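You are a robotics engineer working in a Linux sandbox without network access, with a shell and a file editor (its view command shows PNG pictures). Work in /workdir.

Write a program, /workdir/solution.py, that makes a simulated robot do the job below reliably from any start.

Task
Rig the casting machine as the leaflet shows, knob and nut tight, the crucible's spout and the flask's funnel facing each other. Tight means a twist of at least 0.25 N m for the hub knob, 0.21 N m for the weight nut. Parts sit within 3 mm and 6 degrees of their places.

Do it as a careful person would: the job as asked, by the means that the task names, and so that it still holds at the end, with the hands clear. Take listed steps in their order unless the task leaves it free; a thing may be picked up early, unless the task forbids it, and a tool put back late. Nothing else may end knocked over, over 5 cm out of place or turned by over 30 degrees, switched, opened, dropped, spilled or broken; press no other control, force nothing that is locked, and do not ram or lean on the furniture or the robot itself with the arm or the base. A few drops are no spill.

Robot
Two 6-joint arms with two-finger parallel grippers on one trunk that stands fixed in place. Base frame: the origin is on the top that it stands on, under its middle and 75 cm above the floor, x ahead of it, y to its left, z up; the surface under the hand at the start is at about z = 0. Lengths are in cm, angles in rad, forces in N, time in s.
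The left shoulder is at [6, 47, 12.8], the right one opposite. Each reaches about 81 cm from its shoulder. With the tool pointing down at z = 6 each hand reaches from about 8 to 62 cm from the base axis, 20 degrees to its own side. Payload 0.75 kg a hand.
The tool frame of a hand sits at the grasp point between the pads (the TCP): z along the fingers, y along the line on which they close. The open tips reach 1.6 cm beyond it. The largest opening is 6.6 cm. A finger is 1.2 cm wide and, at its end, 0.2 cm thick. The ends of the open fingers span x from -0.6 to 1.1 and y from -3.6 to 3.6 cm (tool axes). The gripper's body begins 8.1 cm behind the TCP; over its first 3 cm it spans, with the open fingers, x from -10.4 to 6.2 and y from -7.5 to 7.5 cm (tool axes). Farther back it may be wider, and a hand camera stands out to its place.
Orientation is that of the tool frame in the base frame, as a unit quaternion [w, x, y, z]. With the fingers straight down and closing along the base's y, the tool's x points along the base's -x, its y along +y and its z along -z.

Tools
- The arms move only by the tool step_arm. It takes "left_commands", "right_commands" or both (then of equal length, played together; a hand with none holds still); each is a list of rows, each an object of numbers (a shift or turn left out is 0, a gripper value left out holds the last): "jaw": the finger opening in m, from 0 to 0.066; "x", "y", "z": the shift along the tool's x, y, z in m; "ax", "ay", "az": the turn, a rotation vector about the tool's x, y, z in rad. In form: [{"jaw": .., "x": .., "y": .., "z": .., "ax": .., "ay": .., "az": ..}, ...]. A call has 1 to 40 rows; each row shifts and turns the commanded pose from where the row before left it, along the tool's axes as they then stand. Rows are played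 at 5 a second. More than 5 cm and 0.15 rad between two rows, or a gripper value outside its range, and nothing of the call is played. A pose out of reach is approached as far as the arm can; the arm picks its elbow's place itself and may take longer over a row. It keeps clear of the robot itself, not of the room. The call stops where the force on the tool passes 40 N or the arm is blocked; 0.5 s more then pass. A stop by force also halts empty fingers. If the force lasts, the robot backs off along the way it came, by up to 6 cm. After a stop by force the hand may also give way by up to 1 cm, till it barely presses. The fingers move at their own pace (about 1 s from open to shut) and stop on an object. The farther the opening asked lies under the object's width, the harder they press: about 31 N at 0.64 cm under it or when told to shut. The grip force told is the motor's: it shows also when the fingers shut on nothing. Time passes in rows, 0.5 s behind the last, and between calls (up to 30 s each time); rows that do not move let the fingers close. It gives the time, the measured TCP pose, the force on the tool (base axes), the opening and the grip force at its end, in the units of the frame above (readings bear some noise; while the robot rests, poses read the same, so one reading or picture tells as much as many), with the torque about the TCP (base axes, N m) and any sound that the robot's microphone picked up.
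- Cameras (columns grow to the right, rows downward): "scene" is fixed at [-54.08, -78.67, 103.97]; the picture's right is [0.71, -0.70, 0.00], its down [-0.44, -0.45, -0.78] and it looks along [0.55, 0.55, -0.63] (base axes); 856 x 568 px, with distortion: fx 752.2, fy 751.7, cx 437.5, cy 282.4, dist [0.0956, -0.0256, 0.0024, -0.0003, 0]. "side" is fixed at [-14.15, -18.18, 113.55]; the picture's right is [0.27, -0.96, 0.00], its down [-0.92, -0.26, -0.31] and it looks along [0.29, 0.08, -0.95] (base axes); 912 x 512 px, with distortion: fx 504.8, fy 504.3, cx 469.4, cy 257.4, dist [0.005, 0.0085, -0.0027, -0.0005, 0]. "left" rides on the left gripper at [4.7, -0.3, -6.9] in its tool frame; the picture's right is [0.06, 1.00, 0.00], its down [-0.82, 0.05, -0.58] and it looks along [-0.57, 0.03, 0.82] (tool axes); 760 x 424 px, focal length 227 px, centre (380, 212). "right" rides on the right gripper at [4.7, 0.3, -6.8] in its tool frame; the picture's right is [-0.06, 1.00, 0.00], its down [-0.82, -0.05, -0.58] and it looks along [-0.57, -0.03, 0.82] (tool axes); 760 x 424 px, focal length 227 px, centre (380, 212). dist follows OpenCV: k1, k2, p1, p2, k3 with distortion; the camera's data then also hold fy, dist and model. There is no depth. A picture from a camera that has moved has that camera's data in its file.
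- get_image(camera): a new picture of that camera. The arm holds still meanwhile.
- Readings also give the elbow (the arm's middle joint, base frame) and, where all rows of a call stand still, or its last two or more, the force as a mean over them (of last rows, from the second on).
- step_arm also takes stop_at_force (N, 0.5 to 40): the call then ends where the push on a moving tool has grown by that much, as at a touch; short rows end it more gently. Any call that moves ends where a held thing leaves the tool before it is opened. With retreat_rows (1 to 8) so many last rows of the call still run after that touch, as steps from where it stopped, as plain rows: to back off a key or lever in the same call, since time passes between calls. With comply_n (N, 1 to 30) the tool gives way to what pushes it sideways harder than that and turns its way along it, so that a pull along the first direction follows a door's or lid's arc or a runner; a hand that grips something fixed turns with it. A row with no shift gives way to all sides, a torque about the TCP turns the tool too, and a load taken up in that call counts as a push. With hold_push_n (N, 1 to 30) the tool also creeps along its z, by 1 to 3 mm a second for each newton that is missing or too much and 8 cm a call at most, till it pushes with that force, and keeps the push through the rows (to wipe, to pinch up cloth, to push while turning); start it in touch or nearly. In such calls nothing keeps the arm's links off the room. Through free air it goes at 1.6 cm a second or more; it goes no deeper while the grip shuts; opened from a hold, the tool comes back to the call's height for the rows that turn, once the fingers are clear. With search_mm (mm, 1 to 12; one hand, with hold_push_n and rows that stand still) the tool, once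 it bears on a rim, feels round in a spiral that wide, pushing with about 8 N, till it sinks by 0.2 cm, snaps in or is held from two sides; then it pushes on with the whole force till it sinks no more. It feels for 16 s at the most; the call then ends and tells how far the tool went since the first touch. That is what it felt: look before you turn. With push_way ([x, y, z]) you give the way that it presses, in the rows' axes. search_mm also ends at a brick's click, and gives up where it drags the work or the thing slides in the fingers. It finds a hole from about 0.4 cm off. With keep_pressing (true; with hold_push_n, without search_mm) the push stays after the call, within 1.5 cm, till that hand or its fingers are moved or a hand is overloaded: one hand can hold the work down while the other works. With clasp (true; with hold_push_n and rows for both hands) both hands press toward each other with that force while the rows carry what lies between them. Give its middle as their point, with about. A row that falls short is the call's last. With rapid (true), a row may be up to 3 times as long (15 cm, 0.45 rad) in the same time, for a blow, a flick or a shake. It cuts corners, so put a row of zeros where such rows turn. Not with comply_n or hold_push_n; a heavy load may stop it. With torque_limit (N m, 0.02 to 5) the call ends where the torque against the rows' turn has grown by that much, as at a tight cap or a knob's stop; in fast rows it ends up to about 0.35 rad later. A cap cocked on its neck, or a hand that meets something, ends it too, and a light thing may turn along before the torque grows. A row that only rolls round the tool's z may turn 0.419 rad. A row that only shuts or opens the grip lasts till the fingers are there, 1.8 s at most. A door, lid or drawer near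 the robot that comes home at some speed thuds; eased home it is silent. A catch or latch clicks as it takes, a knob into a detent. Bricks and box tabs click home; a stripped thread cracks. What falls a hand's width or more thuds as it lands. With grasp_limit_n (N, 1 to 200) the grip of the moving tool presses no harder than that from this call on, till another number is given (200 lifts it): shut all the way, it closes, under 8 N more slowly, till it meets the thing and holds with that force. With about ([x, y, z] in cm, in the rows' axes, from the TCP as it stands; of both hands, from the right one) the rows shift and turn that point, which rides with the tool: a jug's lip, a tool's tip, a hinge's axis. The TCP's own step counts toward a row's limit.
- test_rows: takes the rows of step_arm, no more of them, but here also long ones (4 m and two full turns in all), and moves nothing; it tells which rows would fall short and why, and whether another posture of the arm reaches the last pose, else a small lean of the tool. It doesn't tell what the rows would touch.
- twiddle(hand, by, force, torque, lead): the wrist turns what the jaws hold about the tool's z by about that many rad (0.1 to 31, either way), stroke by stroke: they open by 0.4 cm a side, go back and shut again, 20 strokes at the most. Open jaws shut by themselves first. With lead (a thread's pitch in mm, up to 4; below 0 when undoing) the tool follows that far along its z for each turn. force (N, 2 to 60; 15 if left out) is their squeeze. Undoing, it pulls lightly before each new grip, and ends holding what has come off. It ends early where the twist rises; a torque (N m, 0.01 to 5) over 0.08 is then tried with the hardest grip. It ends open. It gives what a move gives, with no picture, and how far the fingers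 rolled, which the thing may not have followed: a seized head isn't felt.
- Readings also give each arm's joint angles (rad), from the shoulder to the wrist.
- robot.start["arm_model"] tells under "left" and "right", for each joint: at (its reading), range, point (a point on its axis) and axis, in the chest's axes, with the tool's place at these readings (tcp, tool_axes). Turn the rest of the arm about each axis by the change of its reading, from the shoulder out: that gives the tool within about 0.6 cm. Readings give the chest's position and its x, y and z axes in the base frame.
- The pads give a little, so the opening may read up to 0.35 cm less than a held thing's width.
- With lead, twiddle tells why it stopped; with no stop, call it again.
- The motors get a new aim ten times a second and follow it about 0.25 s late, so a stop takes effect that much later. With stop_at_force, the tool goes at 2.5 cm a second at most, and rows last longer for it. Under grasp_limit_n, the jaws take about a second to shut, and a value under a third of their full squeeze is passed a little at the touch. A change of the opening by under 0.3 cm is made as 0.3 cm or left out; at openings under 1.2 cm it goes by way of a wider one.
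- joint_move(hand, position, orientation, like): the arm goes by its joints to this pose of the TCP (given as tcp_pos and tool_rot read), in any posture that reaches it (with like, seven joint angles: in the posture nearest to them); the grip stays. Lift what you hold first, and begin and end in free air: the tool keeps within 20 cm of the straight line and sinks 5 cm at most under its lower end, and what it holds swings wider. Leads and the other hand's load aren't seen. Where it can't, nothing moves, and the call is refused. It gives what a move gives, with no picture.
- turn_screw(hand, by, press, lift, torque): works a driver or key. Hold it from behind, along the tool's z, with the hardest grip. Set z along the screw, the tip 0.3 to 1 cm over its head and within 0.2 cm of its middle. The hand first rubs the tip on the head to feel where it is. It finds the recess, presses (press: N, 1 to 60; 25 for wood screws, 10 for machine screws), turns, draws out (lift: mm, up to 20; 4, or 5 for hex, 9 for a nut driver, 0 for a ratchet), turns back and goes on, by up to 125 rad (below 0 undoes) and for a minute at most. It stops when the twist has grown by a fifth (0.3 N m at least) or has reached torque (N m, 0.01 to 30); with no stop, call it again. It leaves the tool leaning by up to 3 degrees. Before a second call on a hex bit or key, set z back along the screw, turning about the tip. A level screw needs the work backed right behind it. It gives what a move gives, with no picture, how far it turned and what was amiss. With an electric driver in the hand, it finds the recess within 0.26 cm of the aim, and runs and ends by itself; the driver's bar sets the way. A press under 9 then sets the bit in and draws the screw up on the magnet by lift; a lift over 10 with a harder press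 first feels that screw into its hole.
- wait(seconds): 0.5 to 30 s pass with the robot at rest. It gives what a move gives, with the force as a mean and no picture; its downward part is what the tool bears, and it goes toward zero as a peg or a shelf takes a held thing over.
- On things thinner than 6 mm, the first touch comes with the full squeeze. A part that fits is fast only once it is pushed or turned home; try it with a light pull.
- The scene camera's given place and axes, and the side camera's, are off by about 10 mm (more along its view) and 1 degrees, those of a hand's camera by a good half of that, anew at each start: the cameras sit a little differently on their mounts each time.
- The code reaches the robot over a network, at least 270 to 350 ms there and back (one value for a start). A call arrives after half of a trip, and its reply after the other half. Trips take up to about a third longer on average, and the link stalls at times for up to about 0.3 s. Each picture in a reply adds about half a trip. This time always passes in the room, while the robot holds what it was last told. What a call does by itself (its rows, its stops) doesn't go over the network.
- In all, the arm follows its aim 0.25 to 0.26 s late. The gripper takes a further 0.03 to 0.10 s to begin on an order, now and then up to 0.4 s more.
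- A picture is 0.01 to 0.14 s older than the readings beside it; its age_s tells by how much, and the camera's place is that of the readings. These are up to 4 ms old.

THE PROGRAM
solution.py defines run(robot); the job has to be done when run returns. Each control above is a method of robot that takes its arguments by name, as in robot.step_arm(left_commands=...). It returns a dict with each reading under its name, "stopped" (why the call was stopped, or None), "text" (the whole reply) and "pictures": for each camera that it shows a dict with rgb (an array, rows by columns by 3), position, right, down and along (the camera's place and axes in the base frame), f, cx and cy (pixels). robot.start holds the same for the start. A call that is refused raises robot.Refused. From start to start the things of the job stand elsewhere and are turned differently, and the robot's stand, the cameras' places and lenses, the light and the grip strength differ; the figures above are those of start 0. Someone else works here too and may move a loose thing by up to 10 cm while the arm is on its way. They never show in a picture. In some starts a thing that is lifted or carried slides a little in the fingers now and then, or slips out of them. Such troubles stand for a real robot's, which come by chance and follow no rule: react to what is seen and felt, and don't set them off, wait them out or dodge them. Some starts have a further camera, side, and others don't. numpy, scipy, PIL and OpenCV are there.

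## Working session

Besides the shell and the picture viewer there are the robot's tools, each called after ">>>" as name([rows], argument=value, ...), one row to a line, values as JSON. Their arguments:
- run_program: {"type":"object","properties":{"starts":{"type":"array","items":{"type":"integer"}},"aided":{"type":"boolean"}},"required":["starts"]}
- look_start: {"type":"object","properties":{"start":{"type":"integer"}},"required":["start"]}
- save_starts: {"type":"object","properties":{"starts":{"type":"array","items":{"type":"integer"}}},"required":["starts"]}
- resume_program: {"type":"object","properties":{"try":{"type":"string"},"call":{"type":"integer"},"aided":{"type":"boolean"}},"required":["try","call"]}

Start 0 reads:
clock: 0.0
left_tcp_pos: [33.02, 12.67, 25.02]
left_tool_rot: [-0.007, 0.003, 1.0, 0.009]
left_contact_force: [0.0, 0.1, 0.3]
left_ft_torque: [0.02, 0.01, 0.01]
left_finger_gap: 6.59
left_finger_force: 0.1
left_joint angles: [0.904, 0.302, 0.0, 1.091, 0.0, 1.77, 0.899]
left_elbow: [15.01, 35.5, 39.69]
right_tcp_pos: [32.12, -14.47, 25.09]
right_tool_rot: [-0.007, -0.003, 1.0, -0.008]
right_contact_force: [-0.1, 0.3, 0.7]
right_ft_torque: [0.02, -0.02, 0.01]
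right_finger_gap: 6.59
right_finger_force: 0.0
right_joint angles: [0.894, 0.223, 0.0, 1.203, 0.002, 1.737, 0.887]
right_elbow: [13.8, -37.29, 40.68]
chest position: [-0.02, -0.0, 12.81]
chest axes: [[1.0, -0.0002, 0.0], [0.0002, 1.0, 0.0], [0.0, 0.0, 1.0]]
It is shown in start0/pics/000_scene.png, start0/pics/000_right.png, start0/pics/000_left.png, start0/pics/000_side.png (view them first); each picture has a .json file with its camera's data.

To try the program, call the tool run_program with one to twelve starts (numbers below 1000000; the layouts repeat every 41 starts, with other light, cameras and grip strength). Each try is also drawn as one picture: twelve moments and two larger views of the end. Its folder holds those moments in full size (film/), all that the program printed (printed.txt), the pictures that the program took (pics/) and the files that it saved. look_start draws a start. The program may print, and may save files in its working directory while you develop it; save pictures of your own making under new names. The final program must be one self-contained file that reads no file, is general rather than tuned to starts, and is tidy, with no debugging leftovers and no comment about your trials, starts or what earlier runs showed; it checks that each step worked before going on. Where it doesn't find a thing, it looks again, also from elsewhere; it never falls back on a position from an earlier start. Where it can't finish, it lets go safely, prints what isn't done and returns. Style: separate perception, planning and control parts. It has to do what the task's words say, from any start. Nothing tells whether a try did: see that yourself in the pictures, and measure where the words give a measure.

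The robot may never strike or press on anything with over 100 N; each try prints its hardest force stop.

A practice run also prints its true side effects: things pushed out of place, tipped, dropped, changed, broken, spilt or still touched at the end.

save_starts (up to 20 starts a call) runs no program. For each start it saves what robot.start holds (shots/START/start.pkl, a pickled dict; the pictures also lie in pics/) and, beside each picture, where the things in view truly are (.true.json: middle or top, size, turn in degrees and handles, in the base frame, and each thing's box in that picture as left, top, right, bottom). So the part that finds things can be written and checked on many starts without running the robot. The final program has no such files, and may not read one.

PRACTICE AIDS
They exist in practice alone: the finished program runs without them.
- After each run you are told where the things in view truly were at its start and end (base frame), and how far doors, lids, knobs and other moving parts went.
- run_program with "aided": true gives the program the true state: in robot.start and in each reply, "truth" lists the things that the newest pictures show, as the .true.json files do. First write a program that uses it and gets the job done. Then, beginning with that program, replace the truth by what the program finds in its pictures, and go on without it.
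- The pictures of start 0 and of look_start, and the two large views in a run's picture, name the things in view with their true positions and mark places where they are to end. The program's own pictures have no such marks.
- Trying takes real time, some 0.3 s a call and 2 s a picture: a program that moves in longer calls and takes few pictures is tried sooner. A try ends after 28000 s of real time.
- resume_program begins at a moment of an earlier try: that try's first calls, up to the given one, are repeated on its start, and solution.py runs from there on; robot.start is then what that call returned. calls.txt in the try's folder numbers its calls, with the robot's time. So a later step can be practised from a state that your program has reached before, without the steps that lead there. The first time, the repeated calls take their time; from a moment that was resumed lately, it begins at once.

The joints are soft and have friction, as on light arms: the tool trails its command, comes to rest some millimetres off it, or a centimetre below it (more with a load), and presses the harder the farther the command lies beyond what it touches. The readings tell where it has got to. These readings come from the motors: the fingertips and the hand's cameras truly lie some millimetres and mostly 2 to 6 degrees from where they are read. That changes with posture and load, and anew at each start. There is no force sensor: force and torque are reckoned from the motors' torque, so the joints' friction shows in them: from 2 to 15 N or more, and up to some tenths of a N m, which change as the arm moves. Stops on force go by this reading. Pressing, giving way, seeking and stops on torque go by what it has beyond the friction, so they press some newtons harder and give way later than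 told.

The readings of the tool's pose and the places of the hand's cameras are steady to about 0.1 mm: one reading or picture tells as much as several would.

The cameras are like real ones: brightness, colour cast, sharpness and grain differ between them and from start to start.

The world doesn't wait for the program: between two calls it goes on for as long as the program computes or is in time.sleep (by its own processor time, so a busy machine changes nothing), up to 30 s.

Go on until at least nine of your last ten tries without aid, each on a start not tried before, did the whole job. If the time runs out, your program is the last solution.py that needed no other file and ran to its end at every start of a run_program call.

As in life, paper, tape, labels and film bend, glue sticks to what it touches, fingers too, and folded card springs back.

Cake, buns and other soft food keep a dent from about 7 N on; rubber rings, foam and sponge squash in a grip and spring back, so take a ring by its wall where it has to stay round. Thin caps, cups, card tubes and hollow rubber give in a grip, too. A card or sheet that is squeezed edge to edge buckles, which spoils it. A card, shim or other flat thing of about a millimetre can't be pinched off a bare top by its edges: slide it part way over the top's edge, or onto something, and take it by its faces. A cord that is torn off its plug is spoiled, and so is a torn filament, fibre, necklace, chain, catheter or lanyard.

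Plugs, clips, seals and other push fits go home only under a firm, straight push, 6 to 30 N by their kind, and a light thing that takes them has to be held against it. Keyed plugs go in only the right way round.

```bash
cd /workdir; ls -laR . | head -50; nproc; free -g; python3 -V; pip list 2>/dev/null
```

```text
.:
total 16
drwxr-xr-x  4 agent agent 4096 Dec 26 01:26 .
drwxr-xr-x 22 root  root  4096 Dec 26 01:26 ..
drwxr-xr-x  2 agent agent 4096 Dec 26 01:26 pics
drwxr-xr-x  3 agent agent 4096 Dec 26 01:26 start0

./pics:
total 8
drwxr-xr-x 2 agent agent 4096 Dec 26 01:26 .
drwxr-xr-x 4 agent agent 4096 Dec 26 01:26 ..

./start0:
total 12
drwxr-xr-x 3 agent agent 4096 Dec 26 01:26 .
drwxr-xr-x 4 agent agent 4096 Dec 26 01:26 ..
drwxr-xr-x 2 agent agent 4096 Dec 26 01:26 pics

./start0/pics:
total 2184
drwxr-xr-x 2 agent agent   4096 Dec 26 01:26 .
drwxr-xr-x 3 agent agent   4096 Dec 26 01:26 ..
-rw-r--r-- 1 agent agent    194 Jan  1  1970 000_left.json
-rw-r--r-- 1 agent agent 447334 Jan  1  1970 000_left.png
-rw-r--r-- 1 agent agent    196 Jan  1  1970 000_right.json
-rw-r--r-- 1 agent agent 400613 Jan  1  1970 000_right.png
-rw-r--r-- 1 agent agent    275 Jan  1  1970 000_scene.json
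-rw-r--r-- 1 agent agent 725756 Jan  1  1970 000_scene.png
-rw-r--r-- 1 agent agent    275 Jan  1  1970 000_side.json
-rw-r--r-- 1 agent agent 630543 Jan  1  1970 000_side.png
2
               total        used        free      shared  buff/cache   available
Mem:               3           0           3           0           0           3
Swap:              0           0           0
Python 3.13.15
```

View /workdir/start0/pics/000_scene.png

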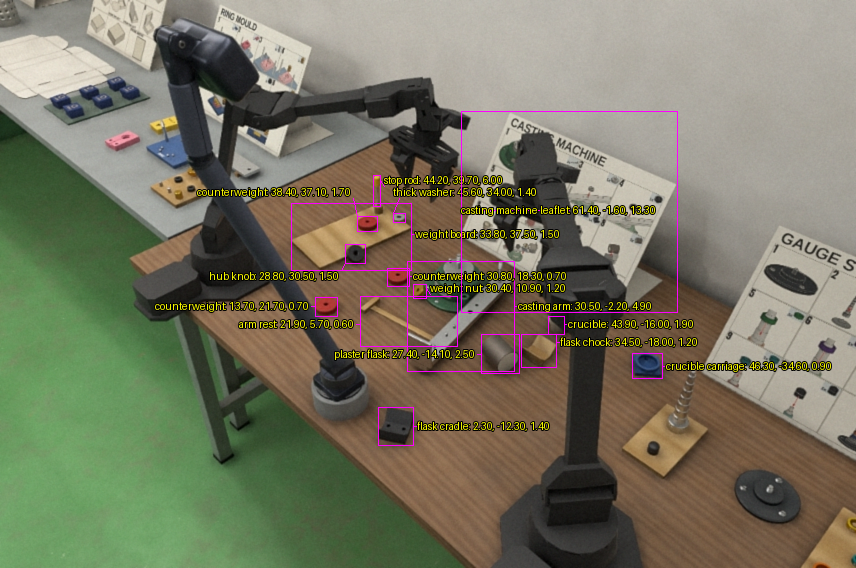

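View /workdir/start0/pics/000_right.png

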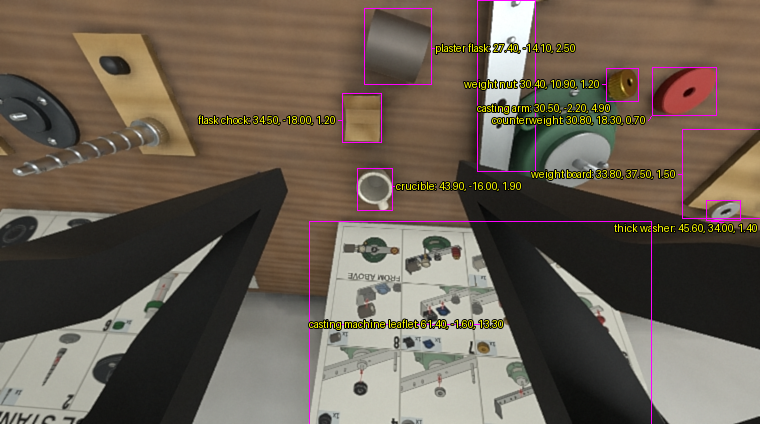

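View /workdir/start0/pics/000_left.png

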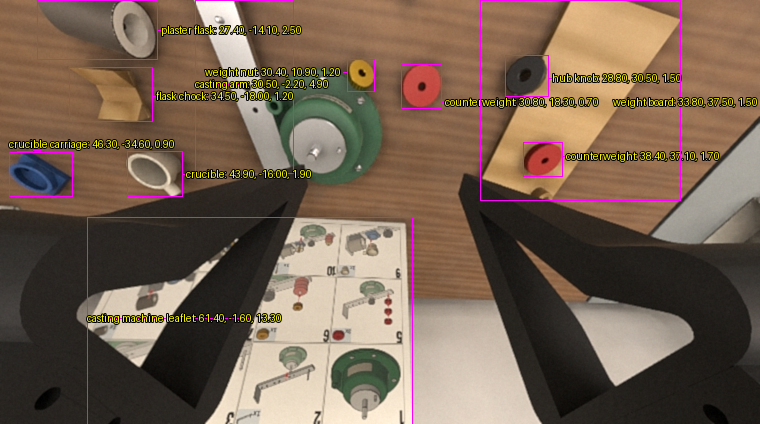

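View /workdir/start0/pics/000_side.png

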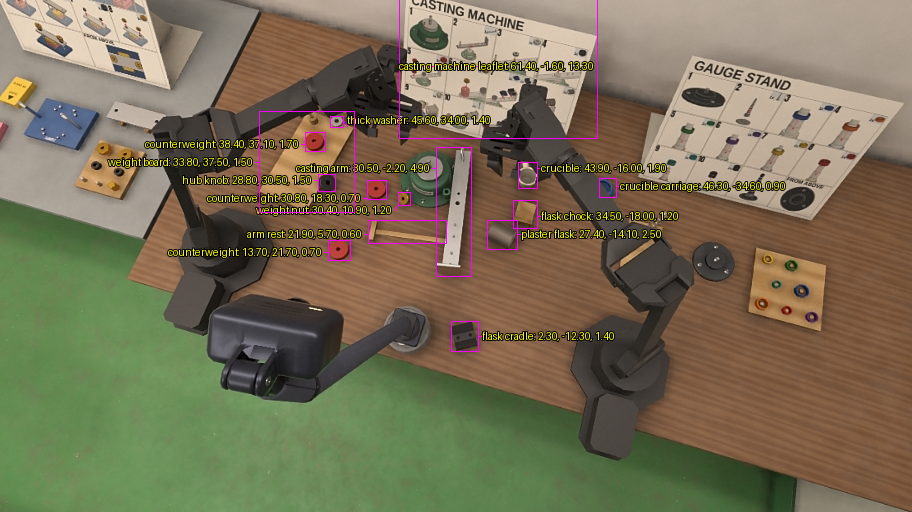

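>>> save_starts(starts=[0,1,2,3,4,5,6,7,8,9,10,11,12,13,14,15,16,17,18,19])

```text
shots/0: start.pkl, pics/000_scene.true.json, pics/000_right.true.json, pics/000_left.true.json, pics/000_side.true.json
shots/1: start.pkl, pics/000_scene.true.json, pics/000_right.true.json, pics/000_left.true.json, pics/000_side.true.json
shots/2: start.pkl, pics/000_scene.true.json, pics/000_right.true.json, pics/000_left.true.json, pics/000_side.true.json
shots/3: start.pkl, pics/000_scene.true.json, pics/000_right.true.json, pics/000_left.true.json, pics/000_side.true.json
shots/4: start.pkl, pics/000_scene.true.json, pics/000_right.true.json, pics/000_left.true.json, pics/000_side.true.json
shots/5: start.pkl, pics/000_scene.true.json, pics/000_right.true.json, pics/000_left.true.json, pics/000_side.true.json
shots/6: start.pkl, pics/000_scene.true.json, pics/000_right.true.json, pics/000_left.true.json, pics/000_side.true.json
shots/7: start.pkl, pics/000_scene.true.json, pics/000_right.true.json, pics/000_left.true.json, pics/000_side.true.json
shots/8: start.pkl, pics/000_scene.true.json, pics/000_right.true.json, pics/000_left.true.json, pics/000_side.true.json
shots/9: start.pkl, pics/000_scene.true.json, pics/000_right.true.json, pics/000_left.true.json, pics/000_side.true.json
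shots/10: start.pkl, pics/000_scene.true.json, pics/000_right.true.json, pics/000_left.true.json, pics/000_side.true.json
shots/11: start.pkl, pics/000_scene.true.json, pics/000_right.true.json, pics/000_left.true.json, pics/000_side.true.json
shots/12: start.pkl, pics/000_scene.true.json, pics/000_right.true.json, pics/000_left.true.json, pics/000_side.true.json
shots/13: start.pkl, pics/000_scene.true.json, pics/000_right.true.json, pics/000_left.true.json, pics/000_side.true.json
shots/14: start.pkl, pics/000_scene.true.json, pics/000_right.true.json, pics/000_left.true.json, pics/000_side.true.json
shots/15: start.pkl, pics/000_scene.true.json, pics/000_right.true.json, pics/000_left.true.json, pics/000_side.true.json
shots/16: start.pkl, pics/000_scene.true.json, pics/000_right.true.json, pics/000_left.true.json, pics/000_side.true.json
shots/17: start.pkl, pics/000_scene.true.json, pics/000_right.true.json, pics/000_left.true.json, pics/000_side.true.json
shots/18: start.pkl, pics/000_scene.true.json, pics/000_right.true.json, pics/000_left.true.json, pics/000_side.true.json
shots/19: start.pkl, pics/000_scene.true.json, pics/000_right.true.json, pics/000_left.true.json, pics/000_side.true.json
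```

```bash
cd /workdir; cat start0/pics/*.json; python3 -c "
import numpy, scipy, PIL, cv2; print(numpy.__version__, scipy.__version__, PIL.__version__, cv2.__version__)"; python3 -c "
import importlib.metadata as m
print([d.name for d in m.distributions()])"; which gcc g++ cc
```

```text
{"position": [28.27, 12.38, 32.02], "right": [-0.0549, 0.9984, 0.0176], "down": [0.8237, 0.0353, 0.5658], "along": [0.5643, 0.0455, -0.8243], "f": 227.0, "cx": 380.0, "cy": 212.0, "age_s": 0.04}{"position": [27.46, -14.11, 32.05], "right": [0.052, 0.9985, -0.0163], "down": [0.8242, -0.0337, 0.5654], "along": [0.5639, -0.0428, -0.8247], "f": 227.0, "cx": 380.0, "cy": 212.0, "age_s": 0.04}{"position": [-54.08, -78.67, 103.97], "right": [0.71, -0.7042, 0.0], "down": [-0.4425, -0.4461, -0.7779], "along": [0.5478, 0.5523, -0.6283], "f": 752.2, "cx": 437.5, "cy": 282.4, "fy": 751.7, "dist": [0.0956, -0.0256, 0.0024, -0.0003, 0], "model": "radial", "age_s": 0.077}{"position": [-14.15, -18.18, 113.55], "right": [0.2733, -0.9619, 0.0], "down": [-0.9159, -0.2602, -0.3056], "along": [0.294, 0.0835, -0.9522], "f": 504.8, "cx": 469.4, "cy": 257.4, "fy": 504.3, "dist": [0.005, 0.0085, -0.0027, -0.0005, 0], "model": "radial", "age_s": 0.119}2.3.5 1.16.1 12.3.0 4.12.0
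['opencv-python-headless', 'PyOpenGL', 'scipy', 'pillow', 'fsspec', 'numpy', 'absl-py', 'glfw', 'mujoco', 'etils', 'typing_extensions', 'importlib_resources', 'zipp']which: no gcc in (/usr/local/sbin:/usr/local/bin:/usr/sbin:/usr/bin:/sbin:/bin)
which: no g++ in (/usr/local/sbin:/usr/local/bin:/usr/sbin:/usr/bin:/sbin:/bin)
which: no cc in (/usr/local/sbin:/usr/local/bin:/usr/sbin:/usr/bin:/sbin:/bin)
```

```bash
cd /workdir; ls -R shots/0; cat shots/0/pics/000_scene.true.json; echo; python3 -c "
import pickle, numpy as np
d=pickle.load(open('shots/0/start.pkl','rb'))
for k,v in d.items():
    if k=='pictures':
        for c,p in v.items(): print(c,{a:(b if a!='rgb' else b.shape) for a,b in p.items()})
    else: print(k, repr(v))
"
```

```text
shots/0:
pics
start.pkl

shots/0/pics:
000_left.json
000_left.png
000_left.true.json
000_right.json
000_right.png
000_right.true.json
000_scene.json
000_scene.png
000_scene.true.json
000_side.json
000_side.png
000_side.true.json
{"time_s": 0.0, "things": [{"name": "casting arm", "centre": [30.5, -2.2, 4.9], "size": [32.0, 5.4, 7.4], "yaw": -170.0, "tilt": 0, "foot_top_z": [1.1, 8.6], "box": [407, 261, 514, 371]}, {"name": "thick washer", "centre": [45.6, 34.0, 1.4], "size": [3.0, 3.0, 0.8], "yaw": 72.0, "tilt": 0, "foot_top_z": [1.0, 1.8], "box": [393, 213, 405, 222]}, {"name": "counterweight", "centre": [30.8, 18.3, 0.7], "size": [4.6, 4.6, 1.4], "yaw": -105.0, "tilt": 0, "foot_top_z": [0.0, 1.4], "box": [387, 268, 409, 286]}, {"name": "counterweight", "centre": [13.7, 21.7, 0.7], "size": [4.6, 4.6, 1.4], "yaw": -9.0, "tilt": 0, "foot_top_z": [0.0, 1.4], "box": [315, 297, 337, 316]}, {"name": "counterweight", "centre": [38.4, 37.1, 1.7], "size": [4.6, 4.6, 1.4], "yaw": 7.0, "tilt": 0, "foot_top_z": [1.0, 2.4], "box": [357, 216,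 377, 231]}, {"name": "stop rod", "centre": [44.2, 39.7, 6.0], "size": [1.4, 1.4, 10.0], "yaw": -97.0, "tilt": 0, "foot_top_z": [1.0, 11.0], "box": [373, 175, 380, 206]}, {"name": "flask cradle", "centre": [2.3, -12.3, 1.4], "size": [4.8, 5.2, 2.7], "yaw": -60.0, "tilt": 0, "foot_top_z": [0.0, 2.7], "box": [378, 407, 413, 445]}, {"name": "plaster flask", "centre": [27.4, -14.1, 2.5], "size": [5.5, 5.0, 5.0], "yaw": -104.0, "tilt": 0, "foot_top_z": [0.0, 5.0], "box": [481, 334, 519, 373]}, {"name": "crucible carriage", "centre": [46.3, -34.6, 0.9], "size": [4.8, 4.8, 1.8], "yaw": 40.0, "tilt": 0, "foot_top_z": [0.0, 1.8], "box": [632, 353, 662, 378]}, {"name": "crucible", "centre": [43.9, -16.0, 1.9], "size": [6.3, 4.8, 3.7], "yaw": 21.0, "tilt": 0, "foot_top_z": [0.0, 3.7], "box": [548, 316, 564, 334]}, {"name": "hub knob", "centre": [28.8, 30.5, 1.5], "size": [4.0, 4.0, 2.2], "yaw": 110.0, "tilt": 44, "foot_top_z": [-1.1, 4.1], "box": [345, 244, 365, 263]}, {"name": "weight nut", "centre": [30.4, 10.9, 1.2], "size": [3.0, 3.0, 1.6], "yaw": 88.0, "tilt": 40, "foot_top_z": [-0.8, 3.2], "box": [413, 284, 426, 298]}, {"name": "flask chock", "centre": [34.5, -18.0, 1.2], "size": [4.4, 5.2, 2.4], "yaw": -90.0, "tilt": 0, "foot_top_z": [0.0, 2.4], "box": [521, 334, 556, 367]}, {"name": "arm rest", "centre": [21.9, 5.7, 0.6], "size": [21.2, 5.0, 1.2], "yaw": -82.0, "tilt": 0, "foot_top_z": [0.0, 1.2], "box": [360, 296, 457, 346]}, {"name": "weight board", "centre": [33.8, 37.5, 1.5], "size": [13.0, 25.0, 3.0], "yaw": -97.0, "tilt": 0, "foot_top_z": [0.0, 3.0], "box": [291, 203, 411, 270]}, {"name": "casting machine leaflet", "centre": [61.4, -1.6, 13.3], "size": [42.0, 19.3, 26.5], "yaw": -90.0, "tilt": 0, "foot_top_z": [0.0, 26.5], "box": [461, 111, 677, 312]}]}
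stopped None
text 'clock: 0.0\nleft_tcp_pos: [33.02, 12.67, 25.02]\nleft_tool_rot: [-0.007, 0.003, 1.0, 0.009]\nleft_contact_force: [0.0, 0.1, 0.3]\nleft_ft_torque: [0.02, 0.01, 0.01]\nleft_finger_gap: 6.59\nleft_finger_force: 0.1\nleft_joint angles: [0.904, 0.302, 0.0, 1.091, 0.0, 1.77, 0.899]\nleft_elbow: [15.01, 35.5, 39.69]\nright_tcp_pos: [32.12, -14.47, 25.09]\nright_tool_rot: [-0.007, -0.003, 1.0, -0.008]\nright_contact_force: [-0.1, 0.3, 0.7]\nright_ft_torque: [0.02, -0.02, 0.01]\nright_finger_gap: 6.59\nright_finger_force: 0.0\nright_joint angles: [0.894, 0.223, 0.0, 1.203, 0.002, 1.737, 0.887]\nright_elbow: [13.8, -37.29, 40.68]\nchest position: [-0.02, -0.0, 12.81]\nchest axes: [[1.0, -0.0002, 0.0], [0.0002, 1.0, 0.0], [0.0, 0.0, 1.0]]'
clock 0.0
left_tcp_pos [33.02, 12.67, 25.02]
left_tool_rot [-0.007, 0.003, 1.0, 0.009]
left_contact_force [0.0, 0.1, 0.3]
left_ft_torque [0.02, 0.01, 0.01]
left_finger_gap 6.59
left_finger_force 0.1
left_joint angles [0.904, 0.302, 0.0, 1.091, 0.0, 1.77, 0.899]
left_elbow [15.01, 35.5, 39.69]
right_tcp_pos [32.12, -14.47, 25.09]
right_tool_rot [-0.007, -0.003, 1.0, -0.008]
right_contact_force [-0.1, 0.3, 0.7]
right_ft_torque [0.02, -0.02, 0.01]
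right_finger_gap 6.59
right_finger_force 0.0
right_joint angles [0.894, 0.223, 0.0, 1.203, 0.002, 1.737, 0.887]
right_elbow [13.8, -37.29, 40.68]
chest position [-0.02, -0.0, 12.81]
chest axes [[1.0, -0.0002, 0.0], [0.0002, 1.0, 0.0], [0.0, 0.0, 1.0]]
scene {'position': array([-54.08, -78.67, 103.97]), 'right': array([ 0.71  , -0.7042,  0.    ]), 'down': array([-0.4425, -0.4461, -0.7779]), 'along': array([ 0.5478,  0.5523, -0.6283]), 'f': 752.2, 'cx': 437.5, 'cy': 282.4, 'fy': 751.7, 'dist': array([ 0.0956, -0.0256,  0.0024, -0.0003,  0.    ]), 'model': 'radial', 'age_s': 0.077, 'rgb': (568, 856, 3)}
right {'position': array([ 27.46, -14.11,  32.05]), 'right': array([ 0.052 ,  0.9985, -0.0163]), 'down': array([ 0.8242, -0.0337,  0.5654]), 'along': array([ 0.5639, -0.0428, -0.8247]), 'f': 227.0, 'cx': 380.0, 'cy': 212.0, 'age_s': 0.04, 'rgb': (424, 760, 3)}
left {'position': array([28.27, 12.38, 32.02]), 'right': array([-0.0549,  0.9984,  0.0176]), 'down': array([0.8237, 0.0353, 0.5658]), 'along': array([ 0.5643,  0.0455, -0.8243]), 'f': 227.0, 'cx': 380.0, 'cy': 212.0, 'age_s': 0.04, 'rgb': (424, 760, 3)}
side {'position': array([-14.15, -18.18, 113.55]), 'right': array([ 0.2733, -0.9619,  0.    ]), 'down': array([-0.9159, -0.2602, -0.3056]), 'along': array([ 0.294 ,  0.0835, -0.9522]), 'f': 504.8, 'cx': 469.4, 'cy': 257.4, 'fy': 504.3, 'dist': array([ 0.005 ,  0.0085, -0.0027, -0.0005,  0.    ]), 'model': 'radial', 'age_s': 0.119, 'rgb': (512, 912, 3)}
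arm_model {'left': {'at': [0.90391, 0.30124, 0.0, 1.09153, 0.0007, 1.77046, 0.89815], 'range': [[-3.05433, 3.05433], [-1.81514, 1.22173], [0.0, 0.0], [0.03491, 3.10669], [-3.05433, 3.05433], [-1.8326, 2.19911], [-3.05433, 3.05433]], 'point': [[6.0, 47.0, -4.8], [6.0, 47.0, 0.0], [6.0, 47.0, 0.0], [15.02, 35.54, 26.89], [27.2, 20.07, 30.42], [33.29, 12.34, 32.19], [33.14, 12.51, 21.72]], 'axis': [[0.0, 0.0, -1.0], [0.7857, 0.6186, 0.0], [0.0, 0.0, 0.0], [0.7857, 0.6186, 0.0], [-0.6088, 0.7733, -0.177], [0.7858, 0.6185, -0.0008], [0.0141, -0.0167, 0.9998]], 'slides': [False, False, False, False, False, False, False], 'tcp': [33.02, 12.67, 12.22], 'tool_axes': [[-0.9999, 0.005, 0.0134], [0.0052, 0.9998, 0.0166], [-0.0133, 0.0167, -0.9998]]}, 'right': {'at': [0.89413, 0.22358, 0.0, 1.20288, 0.00122, 1.73695, 0.88593], 'range': [[-3.05433, 3.05433], [-1.81514, 1.22173], [0.0, 0.0], [0.03491, 3.10669], [-3.05433, 3.05433], [-1.8326, 2.19911], [-3.05433, 3.05433]], 'point': [[6.0, -47.0, -4.8], [6.0, -47.0, 0.0], [6.0, -47.0, 0.0], [13.8, -37.29, 27.94], [26.19, -21.85, 30.81], [32.39, -14.14, 32.25], [32.24, -14.31, 21.78]], 'axis': [[0.0, 0.0, 1.0], [-0.7797, 0.6261, 0.0], [0.0, 0.0, 0.0], [-0.7797, 0.6261, 0.0], [0.6196, 0.7716, 0.1439], [-0.7798, 0.626, 0.0012], [-0.0145, -0.0162, -0.9998]], 'slides': [False, False, False, False, False, False, False], 'tcp': [32.11, -14.46, 12.28], 'tool_axes': [[-0.9999, -0.0075, 0.0138], [-0.0078, 0.9998, -0.0161], [-0.0137, -0.0162, -0.9998]]}}
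```

>>> save_starts(starts=[20,21,22,23,24,25,26,27,28,29,30,31,32,33,34,35,36,37,38,39])

```text
shots/20: start.pkl, pics/000_scene.true.json, pics/000_right.true.json, pics/000_left.true.json, pics/000_side.true.json
shots/21: start.pkl, pics/000_scene.true.json, pics/000_right.true.json, pics/000_left.true.json, pics/000_side.true.json
shots/22: start.pkl, pics/000_scene.true.json, pics/000_right.true.json, pics/000_left.true.json, pics/000_side.true.json
shots/23: start.pkl, pics/000_scene.true.json, pics/000_right.true.json, pics/000_left.true.json, pics/000_side.true.json
shots/24: start.pkl, pics/000_scene.true.json, pics/000_right.true.json, pics/000_left.true.json, pics/000_side.true.json
shots/25: start.pkl, pics/000_scene.true.json, pics/000_right.true.json, pics/000_left.true.json, pics/000_side.true.json
shots/26: start.pkl, pics/000_scene.true.json, pics/000_right.true.json, pics/000_left.true.json, pics/000_side.true.json
shots/27: start.pkl, pics/000_scene.true.json, pics/000_right.true.json, pics/000_left.true.json, pics/000_side.true.json
shots/28: start.pkl, pics/000_scene.true.json, pics/000_right.true.json, pics/000_left.true.json, pics/000_side.true.json
shots/29: start.pkl, pics/000_scene.true.json, pics/000_right.true.json, pics/000_left.true.json, pics/000_side.true.json
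shots/30: start.pkl, pics/000_scene.true.json, pics/000_right.true.json, pics/000_left.true.json, pics/000_side.true.json
shots/31: start.pkl, pics/000_scene.true.json, pics/000_right.true.json, pics/000_left.true.json, pics/000_side.true.json
shots/32: start.pkl, pics/000_scene.true.json, pics/000_right.true.json, pics/000_left.true.json, pics/000_side.true.json
shots/33: start.pkl, pics/000_scene.true.json, pics/000_right.true.json, pics/000_left.true.json, pics/000_side.true.json
shots/34: start.pkl, pics/000_scene.true.json, pics/000_right.true.json, pics/000_left.true.json, pics/000_side.true.json
shots/35: start.pkl, pics/000_scene.true.json, pics/000_right.true.json, pics/000_left.true.json, pics/000_side.true.json
shots/36: start.pkl, pics/000_scene.true.json, pics/000_right.true.json, pics/000_left.true.json, pics/000_side.true.json
shots/37: start.pkl, pics/000_scene.true.json, pics/000_right.true.json, pics/000_left.true.json, pics/000_side.true.json
shots/38: start.pkl, pics/000_scene.true.json, pics/000_right.true.json, pics/000_left.true.json, pics/000_side.true.json
shots/39: start.pkl, pics/000_scene.true.json, pics/000_right.true.json, pics/000_left.true.json, pics/000_side.true.json
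```

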